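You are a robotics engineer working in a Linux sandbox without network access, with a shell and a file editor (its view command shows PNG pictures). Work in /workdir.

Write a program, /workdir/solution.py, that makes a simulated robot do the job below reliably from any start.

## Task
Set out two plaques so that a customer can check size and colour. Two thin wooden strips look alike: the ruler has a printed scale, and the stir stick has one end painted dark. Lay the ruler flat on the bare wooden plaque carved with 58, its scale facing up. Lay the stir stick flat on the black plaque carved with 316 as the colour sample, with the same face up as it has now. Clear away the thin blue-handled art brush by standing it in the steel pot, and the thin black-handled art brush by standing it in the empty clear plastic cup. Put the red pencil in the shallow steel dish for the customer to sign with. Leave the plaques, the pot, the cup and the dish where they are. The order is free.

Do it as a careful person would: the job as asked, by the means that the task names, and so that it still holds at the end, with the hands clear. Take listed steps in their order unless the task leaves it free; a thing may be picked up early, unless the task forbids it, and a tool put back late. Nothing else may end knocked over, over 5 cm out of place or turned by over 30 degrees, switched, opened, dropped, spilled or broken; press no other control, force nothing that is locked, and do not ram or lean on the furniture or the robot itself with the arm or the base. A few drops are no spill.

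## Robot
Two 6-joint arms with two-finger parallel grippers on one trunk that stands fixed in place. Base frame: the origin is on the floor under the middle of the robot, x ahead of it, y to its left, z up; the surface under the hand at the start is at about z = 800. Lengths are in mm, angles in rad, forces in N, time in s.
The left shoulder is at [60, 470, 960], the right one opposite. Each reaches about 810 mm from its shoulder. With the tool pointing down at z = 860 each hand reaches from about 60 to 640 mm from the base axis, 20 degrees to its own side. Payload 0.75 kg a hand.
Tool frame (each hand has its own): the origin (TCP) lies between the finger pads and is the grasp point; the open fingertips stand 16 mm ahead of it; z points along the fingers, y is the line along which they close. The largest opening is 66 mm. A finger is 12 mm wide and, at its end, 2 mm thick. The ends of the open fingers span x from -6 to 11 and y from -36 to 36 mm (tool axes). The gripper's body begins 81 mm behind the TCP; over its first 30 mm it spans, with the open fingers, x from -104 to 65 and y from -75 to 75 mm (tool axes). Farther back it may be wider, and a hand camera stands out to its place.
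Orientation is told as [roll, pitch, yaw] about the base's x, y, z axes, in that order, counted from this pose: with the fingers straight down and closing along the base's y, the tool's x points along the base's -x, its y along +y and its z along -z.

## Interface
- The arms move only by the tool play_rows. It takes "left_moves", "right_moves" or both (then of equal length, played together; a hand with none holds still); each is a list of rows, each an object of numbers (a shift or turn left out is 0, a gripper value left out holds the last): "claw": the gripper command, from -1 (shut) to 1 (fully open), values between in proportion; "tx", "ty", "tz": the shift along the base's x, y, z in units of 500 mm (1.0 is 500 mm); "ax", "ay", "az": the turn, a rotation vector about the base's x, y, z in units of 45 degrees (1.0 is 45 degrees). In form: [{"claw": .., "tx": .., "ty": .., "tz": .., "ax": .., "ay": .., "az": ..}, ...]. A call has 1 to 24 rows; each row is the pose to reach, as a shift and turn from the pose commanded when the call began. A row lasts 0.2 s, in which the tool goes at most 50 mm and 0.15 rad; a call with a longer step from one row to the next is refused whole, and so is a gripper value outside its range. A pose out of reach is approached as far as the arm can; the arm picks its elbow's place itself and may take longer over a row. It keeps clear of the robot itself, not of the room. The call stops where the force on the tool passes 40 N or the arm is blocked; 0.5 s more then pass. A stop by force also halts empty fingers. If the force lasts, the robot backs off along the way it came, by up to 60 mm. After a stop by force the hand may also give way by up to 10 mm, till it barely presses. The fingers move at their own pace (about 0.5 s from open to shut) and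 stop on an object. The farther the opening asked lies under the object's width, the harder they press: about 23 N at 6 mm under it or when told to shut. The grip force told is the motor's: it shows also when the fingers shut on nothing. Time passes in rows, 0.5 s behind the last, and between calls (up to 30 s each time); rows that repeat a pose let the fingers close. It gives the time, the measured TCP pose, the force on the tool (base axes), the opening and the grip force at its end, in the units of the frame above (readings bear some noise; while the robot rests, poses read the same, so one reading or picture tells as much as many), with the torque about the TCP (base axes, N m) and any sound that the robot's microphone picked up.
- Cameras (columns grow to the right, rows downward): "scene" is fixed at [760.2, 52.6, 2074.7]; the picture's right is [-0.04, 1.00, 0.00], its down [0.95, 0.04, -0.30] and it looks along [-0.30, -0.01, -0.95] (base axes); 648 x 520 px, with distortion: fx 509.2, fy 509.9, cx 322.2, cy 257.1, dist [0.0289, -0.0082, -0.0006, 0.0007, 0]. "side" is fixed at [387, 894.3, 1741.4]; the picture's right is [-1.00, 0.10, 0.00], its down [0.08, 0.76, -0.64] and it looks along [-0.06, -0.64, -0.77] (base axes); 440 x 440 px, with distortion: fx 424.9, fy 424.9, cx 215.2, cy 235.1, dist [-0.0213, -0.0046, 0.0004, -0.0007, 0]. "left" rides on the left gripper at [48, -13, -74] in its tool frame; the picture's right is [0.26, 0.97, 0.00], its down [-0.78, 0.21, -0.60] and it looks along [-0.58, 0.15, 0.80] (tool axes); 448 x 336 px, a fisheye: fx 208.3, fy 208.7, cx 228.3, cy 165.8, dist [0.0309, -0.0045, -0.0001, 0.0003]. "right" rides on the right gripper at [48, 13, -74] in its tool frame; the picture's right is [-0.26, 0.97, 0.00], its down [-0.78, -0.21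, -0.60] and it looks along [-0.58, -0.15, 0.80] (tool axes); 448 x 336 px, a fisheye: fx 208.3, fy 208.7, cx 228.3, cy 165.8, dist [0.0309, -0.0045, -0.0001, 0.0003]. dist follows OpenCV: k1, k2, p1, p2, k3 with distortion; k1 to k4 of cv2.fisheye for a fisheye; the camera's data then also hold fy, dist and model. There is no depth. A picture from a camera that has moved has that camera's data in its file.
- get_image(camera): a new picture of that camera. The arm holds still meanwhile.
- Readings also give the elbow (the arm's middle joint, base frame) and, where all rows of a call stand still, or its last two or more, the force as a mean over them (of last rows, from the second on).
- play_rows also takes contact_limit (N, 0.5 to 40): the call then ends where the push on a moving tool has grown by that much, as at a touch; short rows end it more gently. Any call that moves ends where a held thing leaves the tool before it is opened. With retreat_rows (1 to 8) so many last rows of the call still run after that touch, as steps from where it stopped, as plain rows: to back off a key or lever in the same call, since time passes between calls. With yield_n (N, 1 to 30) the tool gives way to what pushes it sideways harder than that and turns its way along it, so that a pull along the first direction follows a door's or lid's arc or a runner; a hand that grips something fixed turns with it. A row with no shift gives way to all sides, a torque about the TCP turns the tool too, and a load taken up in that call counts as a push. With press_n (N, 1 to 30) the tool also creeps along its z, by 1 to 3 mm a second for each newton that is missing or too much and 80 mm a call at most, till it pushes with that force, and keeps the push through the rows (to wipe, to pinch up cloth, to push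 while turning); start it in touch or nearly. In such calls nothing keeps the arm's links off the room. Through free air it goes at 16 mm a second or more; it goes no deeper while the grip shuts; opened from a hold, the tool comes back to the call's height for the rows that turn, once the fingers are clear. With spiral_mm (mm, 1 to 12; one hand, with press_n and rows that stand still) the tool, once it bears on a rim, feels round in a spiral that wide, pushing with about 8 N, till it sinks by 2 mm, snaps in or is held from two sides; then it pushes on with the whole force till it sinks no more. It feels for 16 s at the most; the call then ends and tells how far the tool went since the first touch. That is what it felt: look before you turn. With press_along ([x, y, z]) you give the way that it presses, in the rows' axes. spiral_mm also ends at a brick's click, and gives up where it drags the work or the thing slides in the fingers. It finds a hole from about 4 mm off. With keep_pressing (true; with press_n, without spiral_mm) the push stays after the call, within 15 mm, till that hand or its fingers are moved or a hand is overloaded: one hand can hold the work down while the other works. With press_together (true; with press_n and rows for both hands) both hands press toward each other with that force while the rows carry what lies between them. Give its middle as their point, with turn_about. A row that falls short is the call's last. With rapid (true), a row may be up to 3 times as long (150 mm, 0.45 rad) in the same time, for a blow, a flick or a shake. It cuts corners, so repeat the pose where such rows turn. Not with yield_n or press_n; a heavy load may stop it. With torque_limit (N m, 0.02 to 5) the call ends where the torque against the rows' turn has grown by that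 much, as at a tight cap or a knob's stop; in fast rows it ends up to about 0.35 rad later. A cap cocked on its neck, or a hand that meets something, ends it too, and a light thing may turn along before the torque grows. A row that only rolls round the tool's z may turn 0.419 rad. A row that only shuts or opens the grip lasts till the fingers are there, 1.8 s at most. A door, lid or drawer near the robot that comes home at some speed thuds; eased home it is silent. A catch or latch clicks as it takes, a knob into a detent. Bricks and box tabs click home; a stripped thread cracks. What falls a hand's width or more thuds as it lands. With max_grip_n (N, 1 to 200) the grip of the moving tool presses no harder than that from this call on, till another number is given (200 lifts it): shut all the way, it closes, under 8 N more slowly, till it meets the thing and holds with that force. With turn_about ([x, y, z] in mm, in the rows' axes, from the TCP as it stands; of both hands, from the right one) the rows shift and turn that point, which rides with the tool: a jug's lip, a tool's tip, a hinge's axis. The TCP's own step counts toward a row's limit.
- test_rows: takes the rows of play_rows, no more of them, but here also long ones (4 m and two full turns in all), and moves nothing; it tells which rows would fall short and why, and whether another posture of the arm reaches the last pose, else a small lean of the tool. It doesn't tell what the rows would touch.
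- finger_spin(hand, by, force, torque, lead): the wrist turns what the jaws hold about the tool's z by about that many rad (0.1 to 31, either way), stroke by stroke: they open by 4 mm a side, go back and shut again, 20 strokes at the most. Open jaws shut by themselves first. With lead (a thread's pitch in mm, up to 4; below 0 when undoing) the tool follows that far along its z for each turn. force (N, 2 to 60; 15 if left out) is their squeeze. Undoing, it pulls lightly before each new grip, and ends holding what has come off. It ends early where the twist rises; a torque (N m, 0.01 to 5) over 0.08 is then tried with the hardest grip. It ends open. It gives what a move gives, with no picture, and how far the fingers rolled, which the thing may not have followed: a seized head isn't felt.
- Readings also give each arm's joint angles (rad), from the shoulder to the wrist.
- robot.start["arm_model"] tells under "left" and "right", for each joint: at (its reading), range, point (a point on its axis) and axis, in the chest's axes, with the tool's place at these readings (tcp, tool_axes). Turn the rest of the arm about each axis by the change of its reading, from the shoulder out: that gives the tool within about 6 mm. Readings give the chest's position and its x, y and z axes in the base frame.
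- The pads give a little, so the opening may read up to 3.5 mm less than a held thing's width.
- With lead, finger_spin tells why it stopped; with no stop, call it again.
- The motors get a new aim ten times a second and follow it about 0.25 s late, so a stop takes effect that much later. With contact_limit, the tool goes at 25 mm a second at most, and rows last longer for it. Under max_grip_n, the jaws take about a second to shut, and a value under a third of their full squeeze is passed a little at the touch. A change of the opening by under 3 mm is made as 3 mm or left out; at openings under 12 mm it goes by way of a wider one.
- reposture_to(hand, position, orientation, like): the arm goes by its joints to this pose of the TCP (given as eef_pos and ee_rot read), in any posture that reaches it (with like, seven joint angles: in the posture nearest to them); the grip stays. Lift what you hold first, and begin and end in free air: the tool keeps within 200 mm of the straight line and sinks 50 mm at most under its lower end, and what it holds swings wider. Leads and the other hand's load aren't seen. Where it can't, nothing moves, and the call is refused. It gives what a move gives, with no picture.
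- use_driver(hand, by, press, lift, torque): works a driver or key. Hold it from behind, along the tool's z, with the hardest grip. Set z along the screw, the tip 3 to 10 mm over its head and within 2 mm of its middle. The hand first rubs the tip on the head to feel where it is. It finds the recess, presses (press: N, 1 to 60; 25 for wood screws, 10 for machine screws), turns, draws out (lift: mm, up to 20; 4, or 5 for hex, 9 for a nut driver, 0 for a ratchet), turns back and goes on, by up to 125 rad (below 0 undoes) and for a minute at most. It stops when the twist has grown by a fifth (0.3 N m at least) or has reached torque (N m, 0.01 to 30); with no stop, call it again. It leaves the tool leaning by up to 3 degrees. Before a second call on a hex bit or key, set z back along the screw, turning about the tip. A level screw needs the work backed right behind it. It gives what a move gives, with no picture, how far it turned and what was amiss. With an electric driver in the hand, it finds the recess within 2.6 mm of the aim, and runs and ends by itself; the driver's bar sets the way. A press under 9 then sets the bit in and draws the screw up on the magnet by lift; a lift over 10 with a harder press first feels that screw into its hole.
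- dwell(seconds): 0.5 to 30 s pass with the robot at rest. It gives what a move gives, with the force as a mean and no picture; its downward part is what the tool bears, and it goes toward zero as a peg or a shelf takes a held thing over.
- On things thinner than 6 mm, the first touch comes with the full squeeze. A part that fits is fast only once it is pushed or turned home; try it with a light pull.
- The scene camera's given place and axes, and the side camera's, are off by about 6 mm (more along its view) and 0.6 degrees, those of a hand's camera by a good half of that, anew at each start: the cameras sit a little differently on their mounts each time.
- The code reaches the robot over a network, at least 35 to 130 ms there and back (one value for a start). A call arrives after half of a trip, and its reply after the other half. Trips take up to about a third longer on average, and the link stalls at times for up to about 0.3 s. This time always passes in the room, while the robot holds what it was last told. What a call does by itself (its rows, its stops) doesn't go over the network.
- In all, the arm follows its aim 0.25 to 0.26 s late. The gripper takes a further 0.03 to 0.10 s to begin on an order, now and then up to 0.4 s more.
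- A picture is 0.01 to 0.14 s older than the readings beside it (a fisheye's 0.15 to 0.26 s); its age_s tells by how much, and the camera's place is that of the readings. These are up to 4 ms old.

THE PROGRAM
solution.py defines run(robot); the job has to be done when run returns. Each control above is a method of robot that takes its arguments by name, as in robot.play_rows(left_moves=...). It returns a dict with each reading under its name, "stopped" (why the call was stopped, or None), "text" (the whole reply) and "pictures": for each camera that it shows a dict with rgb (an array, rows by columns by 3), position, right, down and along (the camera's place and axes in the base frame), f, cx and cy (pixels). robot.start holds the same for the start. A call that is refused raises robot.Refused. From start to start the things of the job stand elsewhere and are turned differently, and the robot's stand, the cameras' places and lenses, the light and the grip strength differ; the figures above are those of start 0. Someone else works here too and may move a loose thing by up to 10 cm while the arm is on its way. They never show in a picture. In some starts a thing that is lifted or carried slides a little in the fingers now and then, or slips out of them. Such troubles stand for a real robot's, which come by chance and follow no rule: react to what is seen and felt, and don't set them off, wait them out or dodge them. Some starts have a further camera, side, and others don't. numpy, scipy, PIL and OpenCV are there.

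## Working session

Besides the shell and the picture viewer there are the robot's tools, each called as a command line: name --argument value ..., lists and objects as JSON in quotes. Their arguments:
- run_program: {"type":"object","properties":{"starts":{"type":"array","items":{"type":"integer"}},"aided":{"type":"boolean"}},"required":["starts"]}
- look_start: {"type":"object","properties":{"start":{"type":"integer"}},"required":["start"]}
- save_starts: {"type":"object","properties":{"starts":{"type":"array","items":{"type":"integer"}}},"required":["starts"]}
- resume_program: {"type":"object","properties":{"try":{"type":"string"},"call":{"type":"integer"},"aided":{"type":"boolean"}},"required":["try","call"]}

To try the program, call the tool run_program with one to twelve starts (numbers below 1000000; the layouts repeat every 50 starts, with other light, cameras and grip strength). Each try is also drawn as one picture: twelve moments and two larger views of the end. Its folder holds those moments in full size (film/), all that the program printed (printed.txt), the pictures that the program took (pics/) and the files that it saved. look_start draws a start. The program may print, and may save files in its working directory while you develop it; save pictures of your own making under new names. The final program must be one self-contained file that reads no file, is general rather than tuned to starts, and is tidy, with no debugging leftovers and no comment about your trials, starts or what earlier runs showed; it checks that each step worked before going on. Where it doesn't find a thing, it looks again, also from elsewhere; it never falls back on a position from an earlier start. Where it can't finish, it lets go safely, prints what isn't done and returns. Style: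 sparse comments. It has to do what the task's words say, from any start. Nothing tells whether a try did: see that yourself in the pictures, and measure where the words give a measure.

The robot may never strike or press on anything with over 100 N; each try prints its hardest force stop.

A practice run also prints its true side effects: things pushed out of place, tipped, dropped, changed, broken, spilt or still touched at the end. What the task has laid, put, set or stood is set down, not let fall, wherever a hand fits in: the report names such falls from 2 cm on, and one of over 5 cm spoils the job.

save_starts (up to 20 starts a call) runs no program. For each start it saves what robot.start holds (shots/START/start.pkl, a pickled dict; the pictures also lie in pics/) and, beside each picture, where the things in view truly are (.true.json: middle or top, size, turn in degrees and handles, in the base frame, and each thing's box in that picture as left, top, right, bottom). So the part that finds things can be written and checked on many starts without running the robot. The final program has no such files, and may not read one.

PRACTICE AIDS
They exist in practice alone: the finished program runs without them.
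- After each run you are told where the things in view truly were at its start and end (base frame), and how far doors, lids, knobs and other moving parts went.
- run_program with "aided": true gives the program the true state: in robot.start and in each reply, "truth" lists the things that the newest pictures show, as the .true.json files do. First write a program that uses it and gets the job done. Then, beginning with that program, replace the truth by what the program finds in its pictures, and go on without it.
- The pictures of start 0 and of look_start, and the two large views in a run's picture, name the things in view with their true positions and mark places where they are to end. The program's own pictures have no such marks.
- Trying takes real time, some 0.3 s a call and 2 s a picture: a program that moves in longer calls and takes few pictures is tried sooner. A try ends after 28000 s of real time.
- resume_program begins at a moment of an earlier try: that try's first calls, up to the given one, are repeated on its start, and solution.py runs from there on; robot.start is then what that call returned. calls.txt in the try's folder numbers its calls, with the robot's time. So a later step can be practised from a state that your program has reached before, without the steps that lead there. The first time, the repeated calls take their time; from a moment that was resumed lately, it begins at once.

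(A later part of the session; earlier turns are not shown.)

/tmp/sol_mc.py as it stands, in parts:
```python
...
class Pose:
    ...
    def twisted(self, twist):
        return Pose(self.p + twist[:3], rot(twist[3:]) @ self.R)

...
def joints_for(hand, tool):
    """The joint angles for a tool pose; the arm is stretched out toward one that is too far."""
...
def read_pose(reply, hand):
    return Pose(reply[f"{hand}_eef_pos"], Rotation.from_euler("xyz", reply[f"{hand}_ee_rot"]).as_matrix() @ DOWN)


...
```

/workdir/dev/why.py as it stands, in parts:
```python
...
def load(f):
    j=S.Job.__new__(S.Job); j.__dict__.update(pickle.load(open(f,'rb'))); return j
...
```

run_program --starts '[1016,266,316,143,193,243,270,275]'

```text
start 1016: the program ran to its end; ended at 227 s after 138 calls; force stops 0; side effects: none; picture: runs/043_start1016/film.png
truly, at the start (base frame, mm): ruler middle [377.0, -378.0, 801.0], turned -89.0 degrees; bare plaque middle [514.0, -384.0, 809.0], turned 94.0 degrees; stir stick middle [392.0, 126.0, 802.0], turned 95.0 degrees; black plaque middle [510.0, 111.0, 809.0], turned -90.0 degrees; art brush middle [222.0, 259.0, 805.0], turned 89.0 degrees; brush pot middle [400.0, -110.0, 852.0], turned -90.0 degrees; art brush middle [302.0, -449.0, 805.0], turned 106.0 degrees; mixing cup middle [264.0, -130.0, 843.0], turned 129.0 degrees; pencil middle [265.0, 38.0, 804.0], turned -139.0 degrees; steel parts dish middle [310.0, 477.0, 820.0], turned -83.0 degrees
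truly, at the end (base frame, mm): ruler middle [514.0, -379.0, 821.0], turned -86.0 degrees; bare plaque middle [514.0, -384.0, 809.0], turned 94.0 degrees; stir stick middle [511.0, 113.0, 821.0], turned 90.0 degrees; black plaque middle [510.0, 111.0, 809.0], turned -90.0 degrees; art brush middle [401.0, -137.0, 899.0], turned -93.0 degrees; brush pot middle [400.0, -110.0, 852.0], turned -90.0 degrees; art brush middle [286.0, -164.0, 890.0], turned -58.0 degrees; mixing cup middle [264.0, -129.0, 843.0], turned 129.0 degrees; pencil middle [277.0, 497.0, 833.0], turned -30.0 degrees; steel parts dish middle [310.0, 477.0, 820.0], turned -83.0 degrees
Trying again: the ruler is not where it was.

start 266: the program ran to its end; ended at 192 s after 123 calls; force stops 0; side effects: none; picture: runs/043_start266/film.png
truly, at the start (base frame, mm): ruler middle [377.0, -378.0, 801.0], turned -90.0 degrees; bare plaque middle [514.0, -384.0, 809.0], turned 94.0 degrees; stir stick middle [392.0, 126.0, 802.0], turned 95.0 degrees; black plaque middle [510.0, 110.0, 809.0], turned -90.0 degrees; art brush middle [222.0, 259.0, 805.0], turned 89.0 degrees; brush pot middle [400.0, -110.0, 852.0], turned -90.0 degrees; art brush middle [302.0, -449.0, 805.0], turned 106.0 degrees; mixing cup middle [264.0, -130.0, 843.0], turned 129.0 degrees; pencil middle [265.0, 38.0, 804.0], turned -139.0 degrees; steel parts dish middle [310.0, 477.0, 820.0], turned -83.0 degrees
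truly, at the end (base frame, mm): ruler middle [514.0, -387.0, 821.0], turned -86.0 degrees; bare plaque middle [514.0, -384.0, 809.0], turned 94.0 degrees; stir stick middle [509.0, 111.0, 821.0], turned 90.0 degrees; black plaque middle [510.0, 110.0, 809.0], turned -90.0 degrees; art brush middle [400.0, -137.0, 899.0], turned -90.0 degrees; brush pot middle [400.0, -110.0, 852.0], turned -90.0 degrees; art brush middle [286.0, -165.0, 891.0], turned -60.0 degrees; mixing cup middle [264.0, -130.0, 843.0], turned 129.0 degrees; pencil middle [277.0, 495.0, 833.0], turned -30.0 degrees; steel parts dish middle [310.0, 477.0, 820.0], turned -83.0 degrees

start 316: the program ran to its end; ended at 201 s after 126 calls; force stops 1, the hardest at 40 N; side effects: none; picture: runs/043_start316/film.png
truly, at the start (base frame, mm): ruler middle [377.0, -378.0, 801.0], turned -90.0 degrees; bare plaque middle [514.0, -384.0, 809.0], turned 94.0 degrees; stir stick middle [392.0, 126.0, 802.0], turned 95.0 degrees; black plaque middle [510.0, 110.0, 809.0], turned -90.0 degrees; art brush middle [222.0, 259.0, 805.0], turned 89.0 degrees; brush pot middle [400.0, -110.0, 852.0], turned -90.0 degrees; art brush middle [302.0, -449.0, 805.0], turned 106.0 degrees; mixing cup middle [264.0, -130.0, 843.0], turned 129.0 degrees; pencil middle [265.0, 38.0, 804.0], turned -139.0 degrees; steel parts dish middle [310.0, 477.0, 820.0], turned -83.0 degrees
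truly, at the end (base frame, mm): ruler middle [514.0, -389.0, 821.0], turned -86.0 degrees; bare plaque middle [514.0, -384.0, 809.0], turned 94.0 degrees; stir stick middle [509.0, 108.0, 821.0], turned 90.0 degrees; black plaque middle [510.0, 110.0, 809.0], turned -90.0 degrees; art brush middle [402.0, -136.0, 899.0], turned -88.0 degrees; brush pot middle [400.0, -110.0, 852.0], turned -90.0 degrees; art brush middle [240.0, -96.0, 890.0], turned 129.0 degrees; mixing cup middle [264.0, -130.0, 843.0], turned 129.0 degrees; pencil middle [277.0, 496.0, 833.0], turned -31.0 degrees; steel parts dish middle [310.0, 477.0, 820.0], turned -83.0 degrees

start 143: the program ran to its end; ended at 197 s after 125 calls; force stops 0; side effects: none; picture: runs/043_start143/film.png
truly, at the start (base frame, mm): ruler middle [370.0, -320.0, 801.0], turned -90.0 degrees; bare plaque middle [505.0, -349.0, 809.0], turned -78.0 degrees; stir stick middle [341.0, 244.0, 802.0], turned 68.0 degrees; black plaque middle [510.0, 161.0, 809.0], turned -90.0 degrees; art brush middle [215.0, 324.0, 805.0], turned -87.0 degrees; brush pot middle [374.0, -31.0, 852.0], turned 55.0 degrees; art brush middle [229.0, -444.0, 805.0], turned 85.0 degrees; mixing cup middle [264.0, -170.0, 843.0], turned 42.0 degrees; pencil middle [230.0, 109.0, 804.0], turned -88.0 degrees; steel parts dish middle [363.0, 520.0, 820.0], turned 33.0 degrees
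truly, at the end (base frame, mm): ruler middle [505.0, -346.0, 821.0], turned -78.0 degrees; bare plaque middle [505.0, -349.0, 809.0], turned -78.0 degrees; stir stick middle [510.0, 162.0, 821.0], turned 90.0 degrees; black plaque middle [510.0, 161.0, 809.0], turned -90.0 degrees; art brush middle [371.0, -57.0, 899.0], turned -92.0 degrees; brush pot middle [374.0, -31.0, 852.0], turned 55.0 degrees; art brush middle [246.0, -207.0, 890.0], turned -117.0 degrees; mixing cup middle [264.0, -170.0, 843.0], turned 42.0 degrees; pencil middle [322.0, 532.0, 834.0], turned -15.0 degrees; steel parts dish middle [363.0, 520.0, 820.0], turned 33.0 degrees

start 193: the program ran to its end; ended at 184 s after 122 calls; force stops 0; side effects: none; picture: runs/043_start193/film.png
truly, at the start (base frame, mm): ruler middle [370.0, -320.0, 801.0], turned -90.0 degrees; bare plaque middle [505.0, -349.0, 809.0], turned -78.0 degrees; stir stick middle [341.0, 244.0, 802.0], turned 68.0 degrees; black plaque middle [510.0, 160.0, 809.0], turned -90.0 degrees; art brush middle [215.0, 324.0, 805.0], turned -87.0 degrees; brush pot middle [374.0, -31.0, 852.0], turned 55.0 degrees; art brush middle [229.0, -444.0, 805.0], turned 85.0 degrees; mixing cup middle [264.0, -170.0, 843.0], turned 42.0 degrees; pencil middle [230.0, 109.0, 804.0], turned -88.0 degrees; steel parts dish middle [363.0, 520.0, 820.0], turned 33.0 degrees
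truly, at the end (base frame, mm): ruler middle [505.0, -347.0, 821.0], turned -79.0 degrees; bare plaque middle [505.0, -349.0, 809.0], turned -78.0 degrees; stir stick middle [510.0, 158.0, 821.0], turned 90.0 degrees; black plaque middle [510.0, 160.0, 809.0], turned -90.0 degrees; art brush middle [372.0, -57.0, 899.0], turned -90.0 degrees; brush pot middle [374.0, -31.0, 852.0], turned 55.0 degrees; art brush middle [244.0, -135.0, 890.0], turned 119.0 degrees; mixing cup middle [264.0, -171.0, 843.0], turned 42.0 degrees; pencil middle [322.0, 532.0, 834.0], turned -15.0 degrees; steel parts dish middle [363.0, 520.0, 820.0], turned 33.0 degrees

start 243: the program ran to its end; ended at 208 s after 133 calls; force stops 0; side effects: none; picture: runs/043_start243/film.png
truly, at the start (base frame, mm): ruler middle [370.0, -320.0, 801.0], turned -90.0 degrees; bare plaque middle [505.0, -349.0, 809.0], turned -78.0 degrees; stir stick middle [341.0, 244.0, 802.0], turned 68.0 degrees; black plaque middle [510.0, 161.0, 809.0], turned -90.0 degrees; art brush middle [215.0, 324.0, 805.0], turned -87.0 degrees; brush pot middle [374.0, -31.0, 852.0], turned 55.0 degrees; art brush middle [229.0, -444.0, 805.0], turned 85.0 degrees; mixing cup middle [264.0, -170.0, 843.0], turned 42.0 degrees; pencil middle [230.0, 109.0, 804.0], turned -88.0 degrees; steel parts dish middle [363.0, 520.0, 820.0], turned 33.0 degrees
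truly, at the end (base frame, mm): ruler middle [505.0, -354.0, 821.0], turned -78.0 degrees; bare plaque middle [505.0, -349.0, 809.0], turned -78.0 degrees; stir stick middle [509.0, 157.0, 821.0], turned 90.0 degrees; black plaque middle [510.0, 161.0, 809.0], turned -90.0 degrees; art brush middle [371.0, -57.0, 899.0], turned -91.0 degrees; brush pot middle [374.0, -31.0, 852.0], turned 55.0 degrees; art brush middle [247.0, -206.0, 890.0], turned -117.0 degrees; mixing cup middle [265.0, -169.0, 843.0], turned 42.0 degrees; pencil middle [323.0, 533.0, 834.0], turned -17.0 degrees; steel parts dish middle [363.0, 520.0, 820.0], turned 33.0 degrees
Trying again: the ruler is not where it was.

start 270: the program ran to its end; ended at 244 s after 164 calls; force stops 0; side effects: none; picture: runs/043_start270/film.png
truly, at the start (base frame, mm): ruler middle [420.0, -370.0, 801.0], turned -90.0 degrees; bare plaque middle [562.0, -450.0, 809.0], turned -88.0 degrees; stir stick middle [452.0, 141.0, 802.0], turned -90.0 degrees; black plaque middle [560.0, 111.0, 809.0], turned -90.0 degrees; art brush middle [314.0, 241.0, 805.0], turned 94.0 degrees; brush pot middle [473.0, -166.0, 852.0], turned 83.0 degrees; art brush middle [300.0, -395.0, 805.0], turned 86.0 degrees; mixing cup middle [296.0, -185.0, 843.0], turned -108.0 degrees; pencil middle [386.0, -68.0, 804.0], turned -180.0 degrees; steel parts dish middle [482.0, 460.0, 820.0], turned -175.0 degrees
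truly, at the end (base frame, mm): ruler middle [561.0, -453.0, 821.0], turned -88.0 degrees; bare plaque middle [562.0, -450.0, 809.0], turned -88.0 degrees; stir stick middle [553.0, 128.0, 821.0], turned -90.0 degrees; black plaque middle [560.0, 111.0, 809.0], turned -90.0 degrees; art brush middle [497.0, -176.0, 899.0], turned -27.0 degrees; brush pot middle [473.0, -166.0, 852.0], turned 83.0 degrees; art brush middle [257.0, -195.0, 890.0], turned -164.0 degrees; mixing cup middle [297.0, -185.0, 843.0], turned -108.0 degrees; pencil middle [463.0, 431.0, 833.0], turned -120.0 degrees; steel parts dish middle [482.0, 460.0, 820.0], turned -175.0 degrees

start 275: the program ran to its end; ended at 298 s after 185 calls; force stops 0; side effects: dish was pushed out of place; picture: runs/043_start275/film.png
truly, at the start (base frame, mm): ruler middle [493.0, -442.0, 801.0], turned 84.0 degrees; bare plaque middle [610.0, -350.0, 809.0], turned -90.0 degrees; stir stick middle [470.0, 140.0, 802.0], turned -90.0 degrees; black plaque middle [610.0, 110.0, 809.0], turned -90.0 degrees; art brush middle [392.0, 130.0, 805.0], turned -71.0 degrees; brush pot middle [500.0, -110.0, 852.0], turned -90.0 degrees; art brush middle [316.0, -421.0, 805.0], turned 87.0 degrees; mixing cup middle [363.0, -206.0, 843.0], turned 144.0 degrees; pencil middle [351.0, -104.0, 804.0], turned 177.0 degrees; steel parts dish middle [535.0, 416.0, 820.0], turned -73.0 degrees; right table drawer middle [510.0, -255.0, 701.0], slid to 0.0 (shut 0.0, open 320.0)
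truly, at the end (base frame, mm): ruler middle [610.0, -351.0, 821.0], turned 90.0 degrees; bare plaque middle [610.0, -350.0, 809.0], turned -90.0 degrees; stir stick middle [619.0, 131.0, 821.0], turned -94.0 degrees; black plaque middle [625.0, 112.0, 809.0], turned -94.0 degrees; art brush middle [526.0, -116.0, 899.0], turned -13.0 degrees; brush pot middle [500.0, -110.0, 852.0], turned -90.0 degrees; art brush middle [323.0, -199.0, 890.0], turned 171.0 degrees; mixing cup middle [364.0, -206.0, 843.0], turned 145.0 degrees; pencil middle [490.0, 468.0, 833.0], turned -105.0 degrees; steel parts dish middle [495.0, 492.0, 820.0], turned -57.0 degrees
truly, parts that move: right table drawer slides from 0 (shut) to 320 (open) mm: 0 at the start, 0 to 0 on the way, 0 at the end; middle table drawer slides from 0 (shut) to 320 (open) mm: 0 at the start, 0 to 0 on the way, 0 at the end
Trying again: the pencil is not where it was.
Trying again: the pencil has shifted in the fingers.
```

```bash
cd /workdir/runs/043_start275; grep -n -E "PICK|DELIVER|SETBACK|SURVEY|FOUND|DRAG|TEXT|SEAT" log.txt | cut -c1-220
```

```text
6:[3] FOUND {'bare plaque': [0.93, 605.29, -361.15, 1.57], 'black plaque': [0.98, 605.29, 102.33, 1.57], 'ruler': [1.0, 485.9, -453.55, 1.47], 'stir stick': [0.99, 469.97, 132.51, 4.71], 'pencil': [1.0, 347.43, -111.04, 
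7:[3] FOUND dish [0.9, 535.0, 405.0, 0.0]
8:[3] FOUND pot [0.9, 497.5, -117.5, 0.0]
9:[3] FOUND cup [0.91, 360.0, -215.0, 0.0]
11:[3] SURVEY  shares
12:[3] PICK ruler>bare plaque right cost 1 spot 0 pitch 0 lean 0.00 flip 1 goal [ 0.   0.  24.4] carry
29:[17] DELIVER ruler>bare plaque right cost 0 spot -1 pitch 0 lean 0.00 flip 1 goal [ 0.   0.  24.4] carry
39:[27] FOUND {'ruler': [0.45, 597.47, -365.33, 1.57]}
41:[27] SURVEY  shares 0.97 0.98
42:[27] PICK stir stick>black plaque left cost 7 spot -30 pitch 0 lean 0.00 flip 1 goal [20.  10.  28.8] carry
58:[41] DELIVER stir stick>black plaque left cost 6 spot -31 pitch -0 lean 0.00 flip 1 goal [20.  10.  28.8] carry
68:[51] FOUND {'stir stick': [0.76, 602.49, 125.01, 4.71]}
70:[51] SURVEY  shares 0.97 0.98 0.98 0.80
71:[51] PICK pencil>dish left cost 13 spot 25 pitch -30 lean 0.09 flip 1 goal [-21.5 -37.3  36.6] carry
78:[57] SETBACK the pencil is not where it was
83:[61] FOUND {'pencil': [1.0, 339.87, -37.08, 0.1]}
85:[61] SURVEY  shares 0.00 0.00 0.97 0.98 0.99 0.80
86:[61] PICK pencil>dish left cost 1 spot -25 pitch 10 lean 0.00 flip 0 goal [-11.2 -41.6  36.6] carry
103:[75] DELIVER pencil>dish left cost 0 spot -24 pitch 10 lean -0.02 flip 0 goal [-21.5 -37.3  36.6] carry
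106:[77] SETBACK the pencil has shifted in the fingers
113:[83] SEAT pencil 800.0 [0. 0. 0.]
118:[87] FOUND {'black plaque': [0.9, 623.8, 104.21, 1.52]}
119:[87] FOUND dish [0.9, 495.0, 485.0, 0.0]
121:[87] SURVEY  shares 0.97 0.98 1.00 0.98
122:[87] PICK pencil>dish left cost 1 spot -25 pitch 10 lean 0.00 flip 0 goal [-11.2 -41.6  36.6] carry
139:[101] DELIVER pencil>dish left cost 0 spot -26 pitch 10 lean -0.02 flip 0 goal [-11.2 -41.6  36.6] carry
153:[114] FOUND {'pencil': [0.97, 485.52, 468.25, 4.4]}
154:[114] SEAT pencil 841.0 [0. 0. 0.]
156:[114] SURVEY  shares 1.00 1.00 0.98 0.97 1.00 0.98
157:[114] PICK blue brush>table left cost 12 spot -12 pitch 0 lean 0.00 flip 0 goal [0. 0. 2.] carry
175:[129] DELIVER blue brush>table left cost 0 spot -10 pitch 16 lean 0.01 flip 0 goal [0. 0. 2.] carry
180:[133] SEAT blue brush 800.0 [0. 0. 0.]
185:[137] SURVEY  shares 1.00 1.00 0.99 0.98 1.00 0.99
186:[137] PICK blue brush>pot right cost 2 spot 15 pitch -10 lean 0.00 flip 1 goal [ 28.9  -7.7 108.6] carry
199:[147] DELIVER blue brush>pot right cost 1 spot 16 pitch -10 lean 0.00 flip 1 goal [ 28.9  -7.7 108.6] carry
212:[160] FOUND {'blue brush': [0.49, 485.77, -120.84, 5.76]}
214:[160] SURVEY  shares 1.00 1.00 1.00 1.00 0.98 0.97 1.00 0.97
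215:[160] PICK black brush>cup right cost 1 spot 15 pitch 0 lean 0.00 flip 1 goal [-44.6  11.9 101. ] carry
229:[172] DELIVER black brush>cup right cost 1 spot 15 pitch 0 lean -0.01 flip 1 goal [-44.6  11.9 101. ] carry
242:[185] FOUND {'black brush': [0.92, 287.3, -225.55, 3.25]}
243:[185] SEAT black brush 867.1 [ 0.  32.1  0. ]
245:[185] SURVEY  shares 1.00 1.00 1.00 1.00 1.00 1.00 0.96 0.97 1.00 0.97
```

View /workdir/runs/043_start275/film.png

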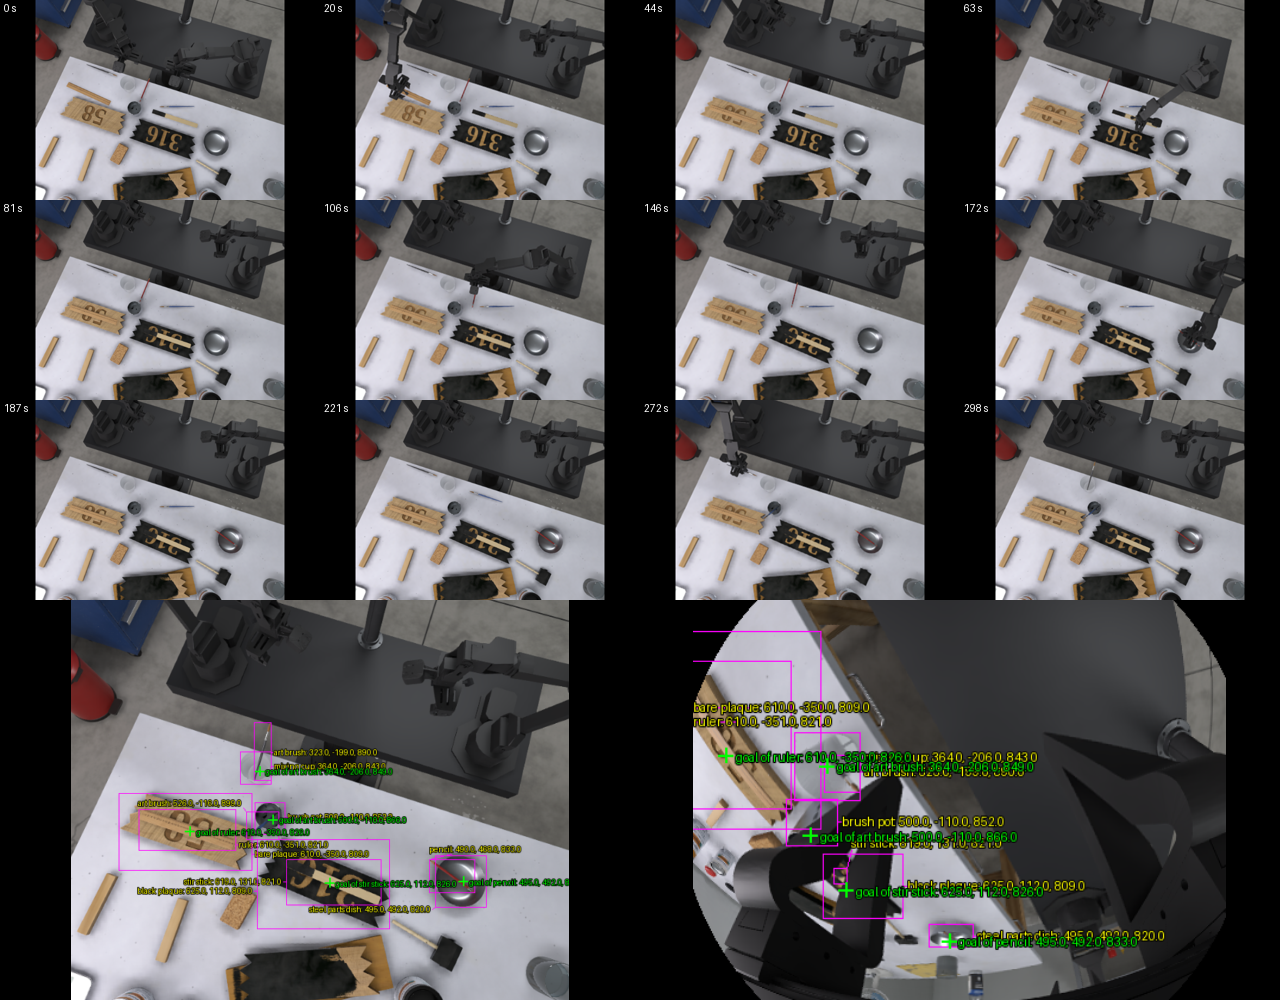

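```bash
cd /workdir/runs/043_start275; sed -n 71,122p log.txt | cut -c1-260; sed -n 70,88p calls.txt | cut -c1-160; cat ../../dev/m.py
```

```text
[51] PICK pencil>dish left cost 13 spot 25 pitch -30 lean 0.09 flip 1 goal [-21.5 -37.3  36.6] carry
[52]  move l  [316. -95. 920.] err [-0.2  0.2  1.6] [ 0.2  0.6 -0. ] F [-9.6, 30.6, -2.4] o 25.9 t 85.9
[53] look left barepla:7/7 blackpl:6/6 bluebru:35/52 e:6/6 cup:51/65 fingers:34/40 pencil:36/36 e:3/3 sideedg:1/1  dl [ 2.8 -3.   0.8][ 0.6 -0.2 -0.1]
[54]  move l  [ 319. -102.  855.] err [2.5 0.1 0.7] [ 0.1 -0.3  0.2] F [0.8, -5.5, 4.2] o 25.9 t 88.2
[55]  move l  [ 319. -102.  831.] err [1.2 0.9 0.3] [-0.4 -0.2  0.1] F [2.9, -7.8, 5.6] o 25.9 t 89.4
[56]  move l  [ 319. -102.  831.] err [ 0.4  0.5 -1.7] [ 0.2  0.  -0.2] F [-8.6, 29.4, 2.2] o 25.9 t 90.4
[57] look left blackpl:4/4 cup:15/17 fingers:40/40 pencil:0/40 e:0/6  dl [ 0.1 -0.6  0.7][-0.2  0.1 -0. ]
[57] SETBACK the pencil is not where it was
[58]  jaws 25.9 -> 25.9 0.0 [ 319.6 -102.   829.2] 
[59]  move l  [ 319. -100.  889.] err [-0.5  1.1 -1.3] [-0.  -0.   0.2] F [-0.7, 4.3, -8.2] o 25.9 t 94.5
[60]  move l  [ 105.  225. 1100.] err [-4.7 -1.2  0.3] [-0.1  0.3 -0.4] F [4.0, -12.0, 7.5] o 65.8 t 98.2
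[61] look scene barepla:56/58 blackbr:41/41 e:9/9 blackpl:61/61 bluebru:43/43 e:9/9 cup:41/47 dish:44/47 nearedg:78/78 pencil:0/25 e:0/6 pot:21/25 sideedg:28/28 
[61] FOUND {'pencil': [1.0, 339.87, -37.08, 0.1]}
[61] look scene barepla:56/59 blackbr:41/41 e:9/9 blackpl:61/61 bluebru:43/43 e:9/9 cup:41/47 dish:44/47 nearedg:78/78 pencil:22/25 e:3/6 pot:21/25 sideedg:28/28 
[61] SURVEY  shares 0.00 0.00 0.97 0.98 0.99 0.80
[61] PICK pencil>dish left cost 1 spot -25 pitch 10 lean 0.00 flip 0 goal [-11.2 -41.6  36.6] carry
[62]  move l  [315. -39. 918.] err [ 0.5 -0.4 -0.8] [ 0.   0.1 -0. ] F [-12.1, 27.0, -4.2] o 25.9 t 103.3
[63] look left blackpl:29/29 bluebru:13/14 e:3/3 cup:23/36 fingers:40/40 pencil:42/44 e:4/6  dl [ 0.5 -0.1 -0.2][ 0.5  0.1 -0.4]
[64]  move l  [314. -38. 853.] err [2.1 0.2 3.4] [-0.1 -0.1  0.3] F [0.4, -3.8, 5.6] o 25.9 t 105.6
[65]  move l  [314. -38. 829.] err [-0.5 -1.2  0.3] [-0.2  0.  -0. ] F [2.3, -7.2, 5.6] o 25.9 t 106.9
[66]  move l  [314. -38. 829.] err [-1.7  0.6 -3.5] [ 0.1  0.2 -0.1] F [4.7, -8.6, 4.0] o 25.9 t 107.9
[67]  move l  [314. -38. 829.] err [-0.9  1.9 -1.4] [0.6 0.1 0.1] F [-6.3, 17.1, 1.1] o 25.9 t 108.9
[68]  move l  [314. -38. 829.] err [-0.3 -1.2 -1.2] [-0.2 -0.1 -0.1] F [-10.1, 22.7, 1.3] o 25.9 t 110.0
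[69] look left blackpl:32/32 cup:0/3 fingers:40/40 pencil:38/43 e:4/6  dl [ 0.1 -0.1 -0.2][-0.  -0.1  0. ]
[70]  move l  [314. -39. 819.] err [-1.2  0.7 -0. ] [0.1 0.1 0. ] F [-11.4, 25.9, -0.5] o 25.9 t 111.6
[71]  press [315.5, -33.2, 817.7] [-3.6, 4.8, 14.0] 26.9 113.1
[72]  press [315.5, -33.2, 817.7] [-1.6, 2.6, 8.6] 26.9 114.5
[72]  touched [-0.9 -0.3 -0.6]
[73]  press [315.9, -34.4, 817.6] [-0.4, -0.1, 6.5] 5.9 117.1
[73]  jaws 0 -> 5.9 33.0 [313.6 -40.2 816.8] 
[74]  move l  [314. -40. 852.] err [-0.2  0.4  0.3] [-0.   0.2 -0.1] F [-2.0, 4.4, -8.2] o 5.9 t 119.3
[75] look left cup:13/13 pencil:8/11 e:3/3  dl [ 0.2 -1.1  0.8][-0.2 -0.  -0. ] grip [ 1.4  0.  -0.2][-0.4  0.1  0. ]
[75] DELIVER pencil>dish left cost 0 spot -24 pitch 10 lean -0.02 flip 0 goal [-21.5 -37.3  36.6] carry
[76]  move l  [506. 357. 916.] err [2.  0.9 0.4] [ 0.  -0.4  0.2] F [21.2, -4.5, -1.4] o 5.2 t 124.3
[77] look left blackpl:0/7 dish:1/21 nearedg:21/21 pencil:1/11 e:0/3  dl [ 0.2 -0.1 -0.2][-0.  -0.1 -0. ] grip [ 1.3  0.  -0.3][-0.5  0.3  0.1]
[77] SETBACK the pencil has shifted in the fingers
[78]  move l  [508. 357. 976.] err [-1.5  0.8 -1.6] [-0.1  0.5  0.1] F [-2.1, -0.5, -9.3] o 5.2 t 127.4
[79]  move l  [ 506.  358. 1090.] err [-0.7  0.7 -0.7] [-0.  -0.6  0.2] F [-25.7, 3.4, -14.1] o 5.2 t 129.0
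[80]  move l  [ 283.   31. 1090.] err [1.8 0.2 1. ] [0.2 0.2 0.2] F [-6.0, 17.4, -9.0] o 5.2 t 133.2
[81]  move l  [314. -40. 852.] err [-1.1 -0.3  3.1] [-0.1 -0.2 -0.1] F [3.0, -6.7, 5.5] o 5.2 t 136.1
[82]  move l  [314. -40. 831.] err [-0.3 -0.6 -0.5] [ 0.4  0.  -0.1] F [-2.8, 0.8, 5.2] o 5.2 t 137.3
[83]  move l  [314. -40. 819.] err [ 0.6 -0.8  0.9] [-0.3 -0.2 -0. ] F [1.0, -5.8, 7.1] o 5.2 t 138.4
[83] SEAT pencil 800.0 [0. 0. 0.]
[84]  jaws 27.0 -> 27.3 0.0 [313.9 -41.1 820.2] 
[85]  move l  [305. -41. 869.] err [ 0.9  1.6 -1.9] [0.3 0.2 0.2] F [-2.3, 5.0, -8.1] o 27.3 t 142.7
[86]  move l  [ 105.  225. 1100.] err [ 1.   0.9 -3.2] [-0.2  0.3 -0.1] F [3.2, -11.7, 7.3] o 66.1 t 146.2
[87] look scene barepla:57/59 blackbr:41/41 e:9/9 blackpl:10/61 bluebru:43/43 e:9/9 cup:41/47 dish:2/47 nearedg:78/78 pencil:23/25 e:4/6 pot:21/25 sideedg:28/28 
[87] FOUND {'black plaque': [0.9, 623.8, 104.21, 1.52]}
[87] FOUND dish [0.9, 495.0, 485.0, 0.0]
[87] look scene barepla:57/59 blackbr:41/41 e:9/9 blackpl:61/61 bluebru:43/43 e:9/9 cup:41/47 dish:43/46 nearedg:78/78 pencil:23/25 e:4/6 pot:22/25 sideedg:28/28 
[87] SURVEY  shares 0.97 0.98 1.00 0.98
[87] PICK pencil>dish left cost 1 spot -25 pitch 10 lean 0.00 flip 0 goal [-11.2 -41.6  36.6] carry
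70 111.6 s play_rows
71 113.1 s play_rows
72 114.5 s play_rows
73 117.1 s play_rows
74 119.3 s play_rows
75 119.4 s get_image
76 124.3 s play_rows
77 124.5 s get_image
78 127.4 s play_rows
79 129.0 s play_rows
80 133.2 s play_rows
81 136.1 s play_rows
82 137.3 s play_rows
83 138.4 s play_rows
84 140.2 s play_rows
85 142.7 s play_rows
86 146.2 s play_rows
87 146.3 s get_image
88 151.1 s play_rows
import pickle,sys,cv2,numpy as np
st,calls,ims=pickle.load(open('/workdir/runs/'+sys.argv[1]+'/calls.pkl','rb')); out=[]
W=int(sys.argv[2])
for a in sys.argv[3:]:
    raw=a.endswith('r'); i=int(a.rstrip('r'))
    im=list(calls[i-1][2]['pictures'].values())[0]['rgb'][...,::-1] if raw or i not in ims else cv2.imdecode(ims[i],1)
    im=cv2.resize(im,(W,W*3//4),interpolation=cv2.INTER_AREA if im.shape[1]>W else cv2.INTER_CUBIC); cv2.putText(im,a,(4,16),0,.6,(0,255,255),2); out.append(im)
n=max(1,1344//W); out+=[out[0]*0]*(-len(out)%n)
cv2.imwrite('/workdir/view/h.png',np.vstack([np.hstack(out[i:i+n]) for i in range(0,len(out),n)]))
```

```bash
cd /workdir/dev; python m.py 043_start275 672 75r 77r 61r 87r; ls ../runs/043_start275/film ../runs/043_start275/pics | head -60
```

```text
../runs/043_start275/film:
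00_0s.png
01_20s.png
02_44s.png
03_63s.png
04_81s.png
05_106s.png
06_146s.png
07_172s.png
08_187s.png
09_221s.png
10_272s.png
11_298s.png

../runs/043_start275/pics:
000_left.json
000_left.png
000_right.json
000_right.png
000_scene.json
000_scene.png
000_side.json
000_side.png
004_scene.json
004_scene.png
008_right.json
008_right.png
010_right.json
010_right.png
014_right.json
014_right.png
021_right.json
021_right.png
024_right.json
024_right.png
025_scene.json
025_scene.png
034_scene.json
034_scene.png
038_left.json
038_left.png
040_left.json
040_left.png
044_left.json
044_left.png
051_left.json
051_left.png
053_left.json
053_left.png
054_scene.json
054_scene.png
063_scene.json
063_scene.png
065_left.json
065_left.png
070_left.json
070_left.png
075_scene.json
075_scene.png
077_left.json
```

View /workdir/view/h.png

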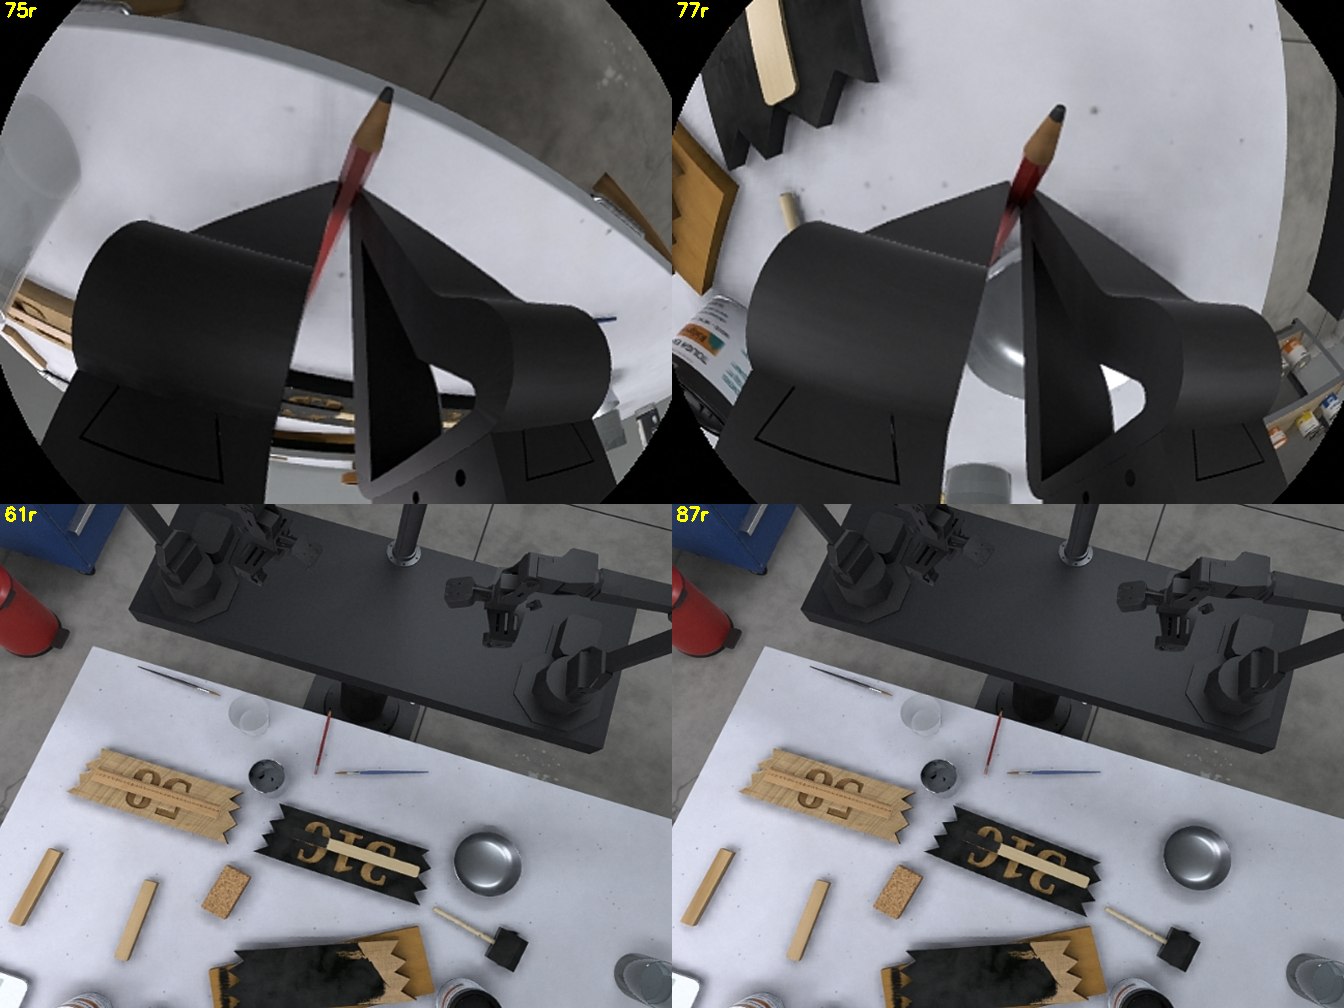

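```bash
cd /workdir/dev; export OMP_NUM_THREADS=1; cat > /tmp/c76.py <<'E'
import pickle,numpy as np,sys
sys.path.insert(0,'/workdir/dev')
import importlib.util
spec=importlib.util.spec_from_file_location('S','/tmp/sol_mc.py'); S=importlib.util.module_from_spec(spec); sys.modules['S']=S; spec.loader.exec_module(S)
np.set_printoptions(linewidth=200,suppress=True,precision=2)
st,calls,ims=pickle.load(open('/workdir/runs/043_start275/calls.pkl','rb'))
for i,j in ((74,76),(100,102)):
    n,k,r=calls[j-1]; p=calls[i-1][2]
    if n!='play_rows': print(j,n); continue
    P=S.read_pose(p,'left'); print(P.p,p['left_joint angles'] if 'left_joint angles' in p else p.keys())
    for row in k['left_moves']:
        t=np.array([row[a] for a in ('tx','ty','tz','ax','ay','az')])*S.ROW_UNITS
        Q=P.twisted(t); print(Q.p.round(), Q.R[:,0], Q.R[:,2], np.degrees(S.joints_for('left',Q)).round())
    print(r['text'])
E
python /tmp/c76.py; sed -n 136,145p ../runs/043_start275/log.txt | cut -c1-220
```

```text
[315.7 -34.  852.9] [1.162, 0.829, 0.0, 0.976, -0.178, 1.286, 1.304]
[337. -17. 856.] [-0.98 -0.14 -0.16] [ 0.16  0.03 -0.99] [64. 46. 58. -9. 74. 74.]
[357.   1. 859.] [-0.97 -0.19 -0.15] [ 0.14  0.03 -0.99] [61. 45. 59. -8. 74. 74.]
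[376.  20. 861.] [-0.96 -0.24 -0.13] [ 0.12  0.04 -0.99] [58. 44. 61. -7. 74. 73.]
[393.  40. 864.] [-0.95 -0.29 -0.11] [ 0.1   0.04 -0.99] [54. 43. 62. -6. 74. 73.]
[410.  60. 867.] [-0.94 -0.33 -0.09] [ 0.09  0.04 -1.  ] [51. 42. 63. -6. 74. 73.]
[425.  81. 870.] [-0.92 -0.38 -0.08] [ 0.07  0.04 -1.  ] [48. 41. 65. -5. 74. 72.]
[439. 103. 872.] [-0.9  -0.43 -0.06] [ 0.05  0.04 -1.  ] [45. 39. 66. -4. 74. 72.]
[451. 125. 875.] [-0.88 -0.47 -0.04] [ 0.03  0.03 -1.  ] [42. 38. 68. -3. 74. 71.]
[462. 147. 878.] [-0.86 -0.51 -0.03] [ 0.02  0.03 -1.  ] [39. 37. 69. -2. 74. 71.]
[472. 169. 880.] [-0.83 -0.56 -0.01] [ 0.    0.02 -1.  ] [36. 36. 71. -1. 74. 70.]
[481. 192. 883.] [-0.8  -0.6   0.01] [-0.01  0.01 -1.  ] [33. 35. 72.  0. 74. 70.]
[488. 215. 886.] [-0.77 -0.64  0.02] [-0.03 -0.   -1.  ] [30. 34. 74.  1. 74. 70.]
[494. 237. 888.] [-0.74 -0.67  0.04] [-0.04 -0.02 -1.  ] [27. 33. 75.  2. 74. 69.]
[499. 260. 891.] [-0.7  -0.71  0.06] [-0.05 -0.03 -1.  ] [24. 32. 77.  3. 74. 69.]
[503. 283. 893.] [-0.67 -0.74  0.08] [-0.06 -0.05 -1.  ] [21. 31. 78.  4. 74. 68.]
[505. 305. 896.] [-0.63 -0.77  0.09] [-0.07 -0.06 -1.  ] [18. 30. 79.  5. 74. 68.]
[506. 327. 898.] [-0.59 -0.8   0.11] [-0.08 -0.08 -0.99] [15. 28. 81.  6. 74. 67.]
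[506. 349. 900.] [-0.54 -0.83  0.13] [-0.08 -0.1  -0.99] [12. 27. 82.  7. 74. 67.]
[505. 371. 903.] [-0.5  -0.85  0.14] [-0.08 -0.12 -0.99] [ 9. 26. 84.  8. 74. 67.]
[505. 371. 903.] [-0.5  -0.85  0.14] [-0.08 -0.12 -0.99] [ 9. 26. 84.  8. 74. 67.]
clock: 124.3
left_eef_pos: [508.5, 363.0, 916.2]
left_ee_rot: [-0.007, 0.133, 1.052]
left_force: [21.2, -4.5, -1.4]
left_ft_torque: [0.05, -0.26, 0.01]
left_opening: 5.2
left_grip_force: 32.5
left_joint angles: [0.178, 0.442, 0.0, 1.44, 0.133, 1.302, 1.192]
left_elbow: [238.9, 438.1, 1206.1]
right_eef_pos: [108.3, -226.5, 1099.1]
right_ee_rot: [0.011, 0.002, 1.405]
right_force: [-0.7, 0.1, -0.6]
right_ft_torque: [-0.07, 0.0, -0.03]
right_opening: 65.8
right_grip_force: 0.1
right_joint angles: [1.367, -0.358, 0.0, 1.805, 0.01, 1.696, -0.038]
right_elbow: [50.0, -518.0, 1262.1]
left joints allow a turn about the tool's z of: [4.189, -1.745]
chest position: [-0.0, 0.1, 960.1]
chest axes: [[1.0, 0.0, 0.0], [0.0, 1.0, 0.0], [0.0, 0.0, 1.0]]
[316.5 -32.9 850.8] [1.161, 0.836, 0.0, 0.967, -0.182, 1.297, 1.288]
[337. -15. 854.] [-0.98 -0.13 -0.16] [ 0.16  0.03 -0.99] [ 64.  46.  57. -10.  74.  74.]
[357.   3. 857.] [-0.97 -0.18 -0.15] [ 0.14  0.04 -0.99] [61. 45. 59. -9. 74. 74.]
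[376.  23. 859.] [-0.96 -0.24 -0.13] [ 0.13  0.04 -0.99] [58. 44. 61. -8. 73. 73.]
[393.  43. 862.] [-0.95 -0.29 -0.12] [ 0.11  0.04 -0.99] [55. 42. 63. -7. 73. 73.]
[409.  63. 865.] [-0.93 -0.34 -0.1 ] [ 0.09  0.04 -0.99] [52. 41. 65. -6. 73. 73.]
[423.  85. 868.] [-0.92 -0.39 -0.09] [ 0.08  0.04 -1.  ] [49. 40. 67. -5. 72. 73.]
[436. 107. 870.] [-0.9  -0.44 -0.07] [ 0.06  0.04 -1.  ] [46. 38. 69. -4. 72. 73.]
[448. 129. 873.] [-0.87 -0.49 -0.06] [ 0.05  0.03 -1.  ] [43. 37. 71. -3. 72. 73.]
[459. 152. 875.] [-0.84 -0.54 -0.04] [ 0.03  0.03 -1.  ] [40. 36. 72. -3. 71. 73.]
[468. 174. 878.] [-0.81 -0.58 -0.03] [ 0.02  0.02 -1.  ] [37. 34. 74. -2. 71. 73.]
[476. 197. 880.] [-0.78 -0.63 -0.01] [ 0.01  0.01 -1.  ] [34. 33. 76. -1. 71. 73.]
[482. 220. 882.] [-0.74 -0.67  0.  ] [-0.01  0.   -1.  ] [31. 32. 78.  0. 71. 72.]
[487. 243. 884.] [-0.71 -0.71  0.02] [-0.02 -0.01 -1.  ] [28. 31. 80.  1. 70. 72.]
[491. 266. 886.] [-0.67 -0.75  0.03] [-0.03 -0.02 -1.  ] [25. 29. 82.  2. 70. 72.]
[493. 289. 888.] [-0.62 -0.78  0.05] [-0.03 -0.04 -1.  ] [22. 28. 83.  3. 70. 72.]
[495. 312. 890.] [-0.58 -0.81  0.06] [-0.04 -0.05 -1.  ] [19. 27. 85.  4. 70. 72.]
[495. 334. 892.] [-0.53 -0.84  0.08] [-0.05 -0.06 -1.  ] [16. 25. 87.  5. 69. 72.]
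[493. 356. 894.] [-0.48 -0.87  0.09] [-0.05 -0.08 -1.  ] [13. 24. 89.  5. 69. 72.]
[491. 377. 896.] [-0.43 -0.9   0.11] [-0.05 -0.1  -0.99] [10. 23. 90.  6. 69. 71.]
[487. 398. 897.] [-0.38 -0.92  0.12] [-0.05 -0.11 -0.99] [ 7. 22. 92.  7. 68. 71.]
[483. 418. 899.] [-0.33 -0.94  0.14] [-0.05 -0.13 -0.99] [ 4. 20. 94.  8. 68. 71.]
[477. 437. 900.] [-0.27 -0.95  0.15] [-0.05 -0.14 -0.99] [ 1. 19. 96.  9. 68. 71.]
[477. 437. 900.] [-0.27 -0.95  0.15] [-0.05 -0.14 -0.99] [ 1. 19. 96.  9. 68. 71.]
clock: 172.1
left_eef_pos: [479.0, 427.5, 916.6]
left_ee_rot: [-0.01, 0.141, 1.304]
left_force: [19.6, -1.9, 0.8]
left_ft_torque: [0.09, 0.22, -0.05]
left_opening: 5.2
left_grip_force: 32.7
left_joint angles: [0.035, 0.305, 0.0, 1.655, 0.15, 1.208, 1.283]
left_elbow: [207.0, 464.9, 1228.1]
right_eef_pos: [108.4, -226.6, 1099.4]
right_ee_rot: [0.011, 0.0, 1.405]
right_force: [0.4, 0.7, 0.1]
right_ft_torque: [-0.01, -0.04, 0.0]
right_opening: 65.8
right_grip_force: 0.0
right_joint angles: [1.365, -0.358, 0.0, 1.805, 0.01, 1.696, -0.038]
right_elbow: [50.0, -518.0, 1262.1]
left joints allow a turn about the tool's z of: [4.189, -1.745]
chest position: [-0.0, 0.1, 960.1]
chest axes: [[1.0, 0.0, 0.0], [0.0, 1.0, 0.0], [0.0, 0.0, 1.0]]
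[99]  jaws 0 -> 5.2 33.2 [314.7 -40.3 818. ] 
[100]  move l  [315. -40. 853.] err [-0.5  0.4 -1.8] [-0.   0.1 -0.3] F [-1.5, 5.3, -9.4] o 5.2 t 166.5
[101] look left cup:9/10 pencil:9/11 e:3/3  dl [-0.1  0.1 -0.1][ 0. -0. -0.] grip [-0.5  0.  -0.1][-1.2 -0.   0. ]
[101] DELIVER pencil>dish left cost 0 spot -26 pitch 10 lean -0.02 flip 0 goal [-11.2 -41.6  36.6] carry
[102]  move l  [480. 425. 917.] err [-1.8 -3.  -0.5] [-0.  -0.3 -0.1] F [19.6, -1.9, 0.8] o 5.2 t 172.1
[103] look left dish:17/17 nearedg:21/21 pencil:9/11 e:3/3  dl [ 1.3 -0.4  0.2][ 0. -0. -0.] grip [-1.   0.1 -0.2][-1.6  0.1  0. ]
[104] look scene barepla:57/59 blackbr:41/41 e:9/9 blackpl:61/61 bluebru:43/43 e:9/9 cup:41/47 dish:23/23 nearedg:70/70 pot:23/25 sideedg:28/28 
[105]  move l  [480. 425. 917.] err [-0.4  1.4  0.1] [-0.  -0.1 -0.2] F [18.1, -1.2, -1.4] o 5.2 t 173.7
[106]  move l  [480. 425. 884.] err [-0.9  1.7  0.8] [0.  0.  0.4] F [3.8, 0.2, 6.4] o 5.2 t 175.2
[107] look left dish:16/16 nearedg:17/17 pencil:9/11 e:3/3  dl [ 0.3  0.  -0. ][-0.  0. -0.] grip [-1.   0.1 -0.3][-1.8  0.1  0. ]
```

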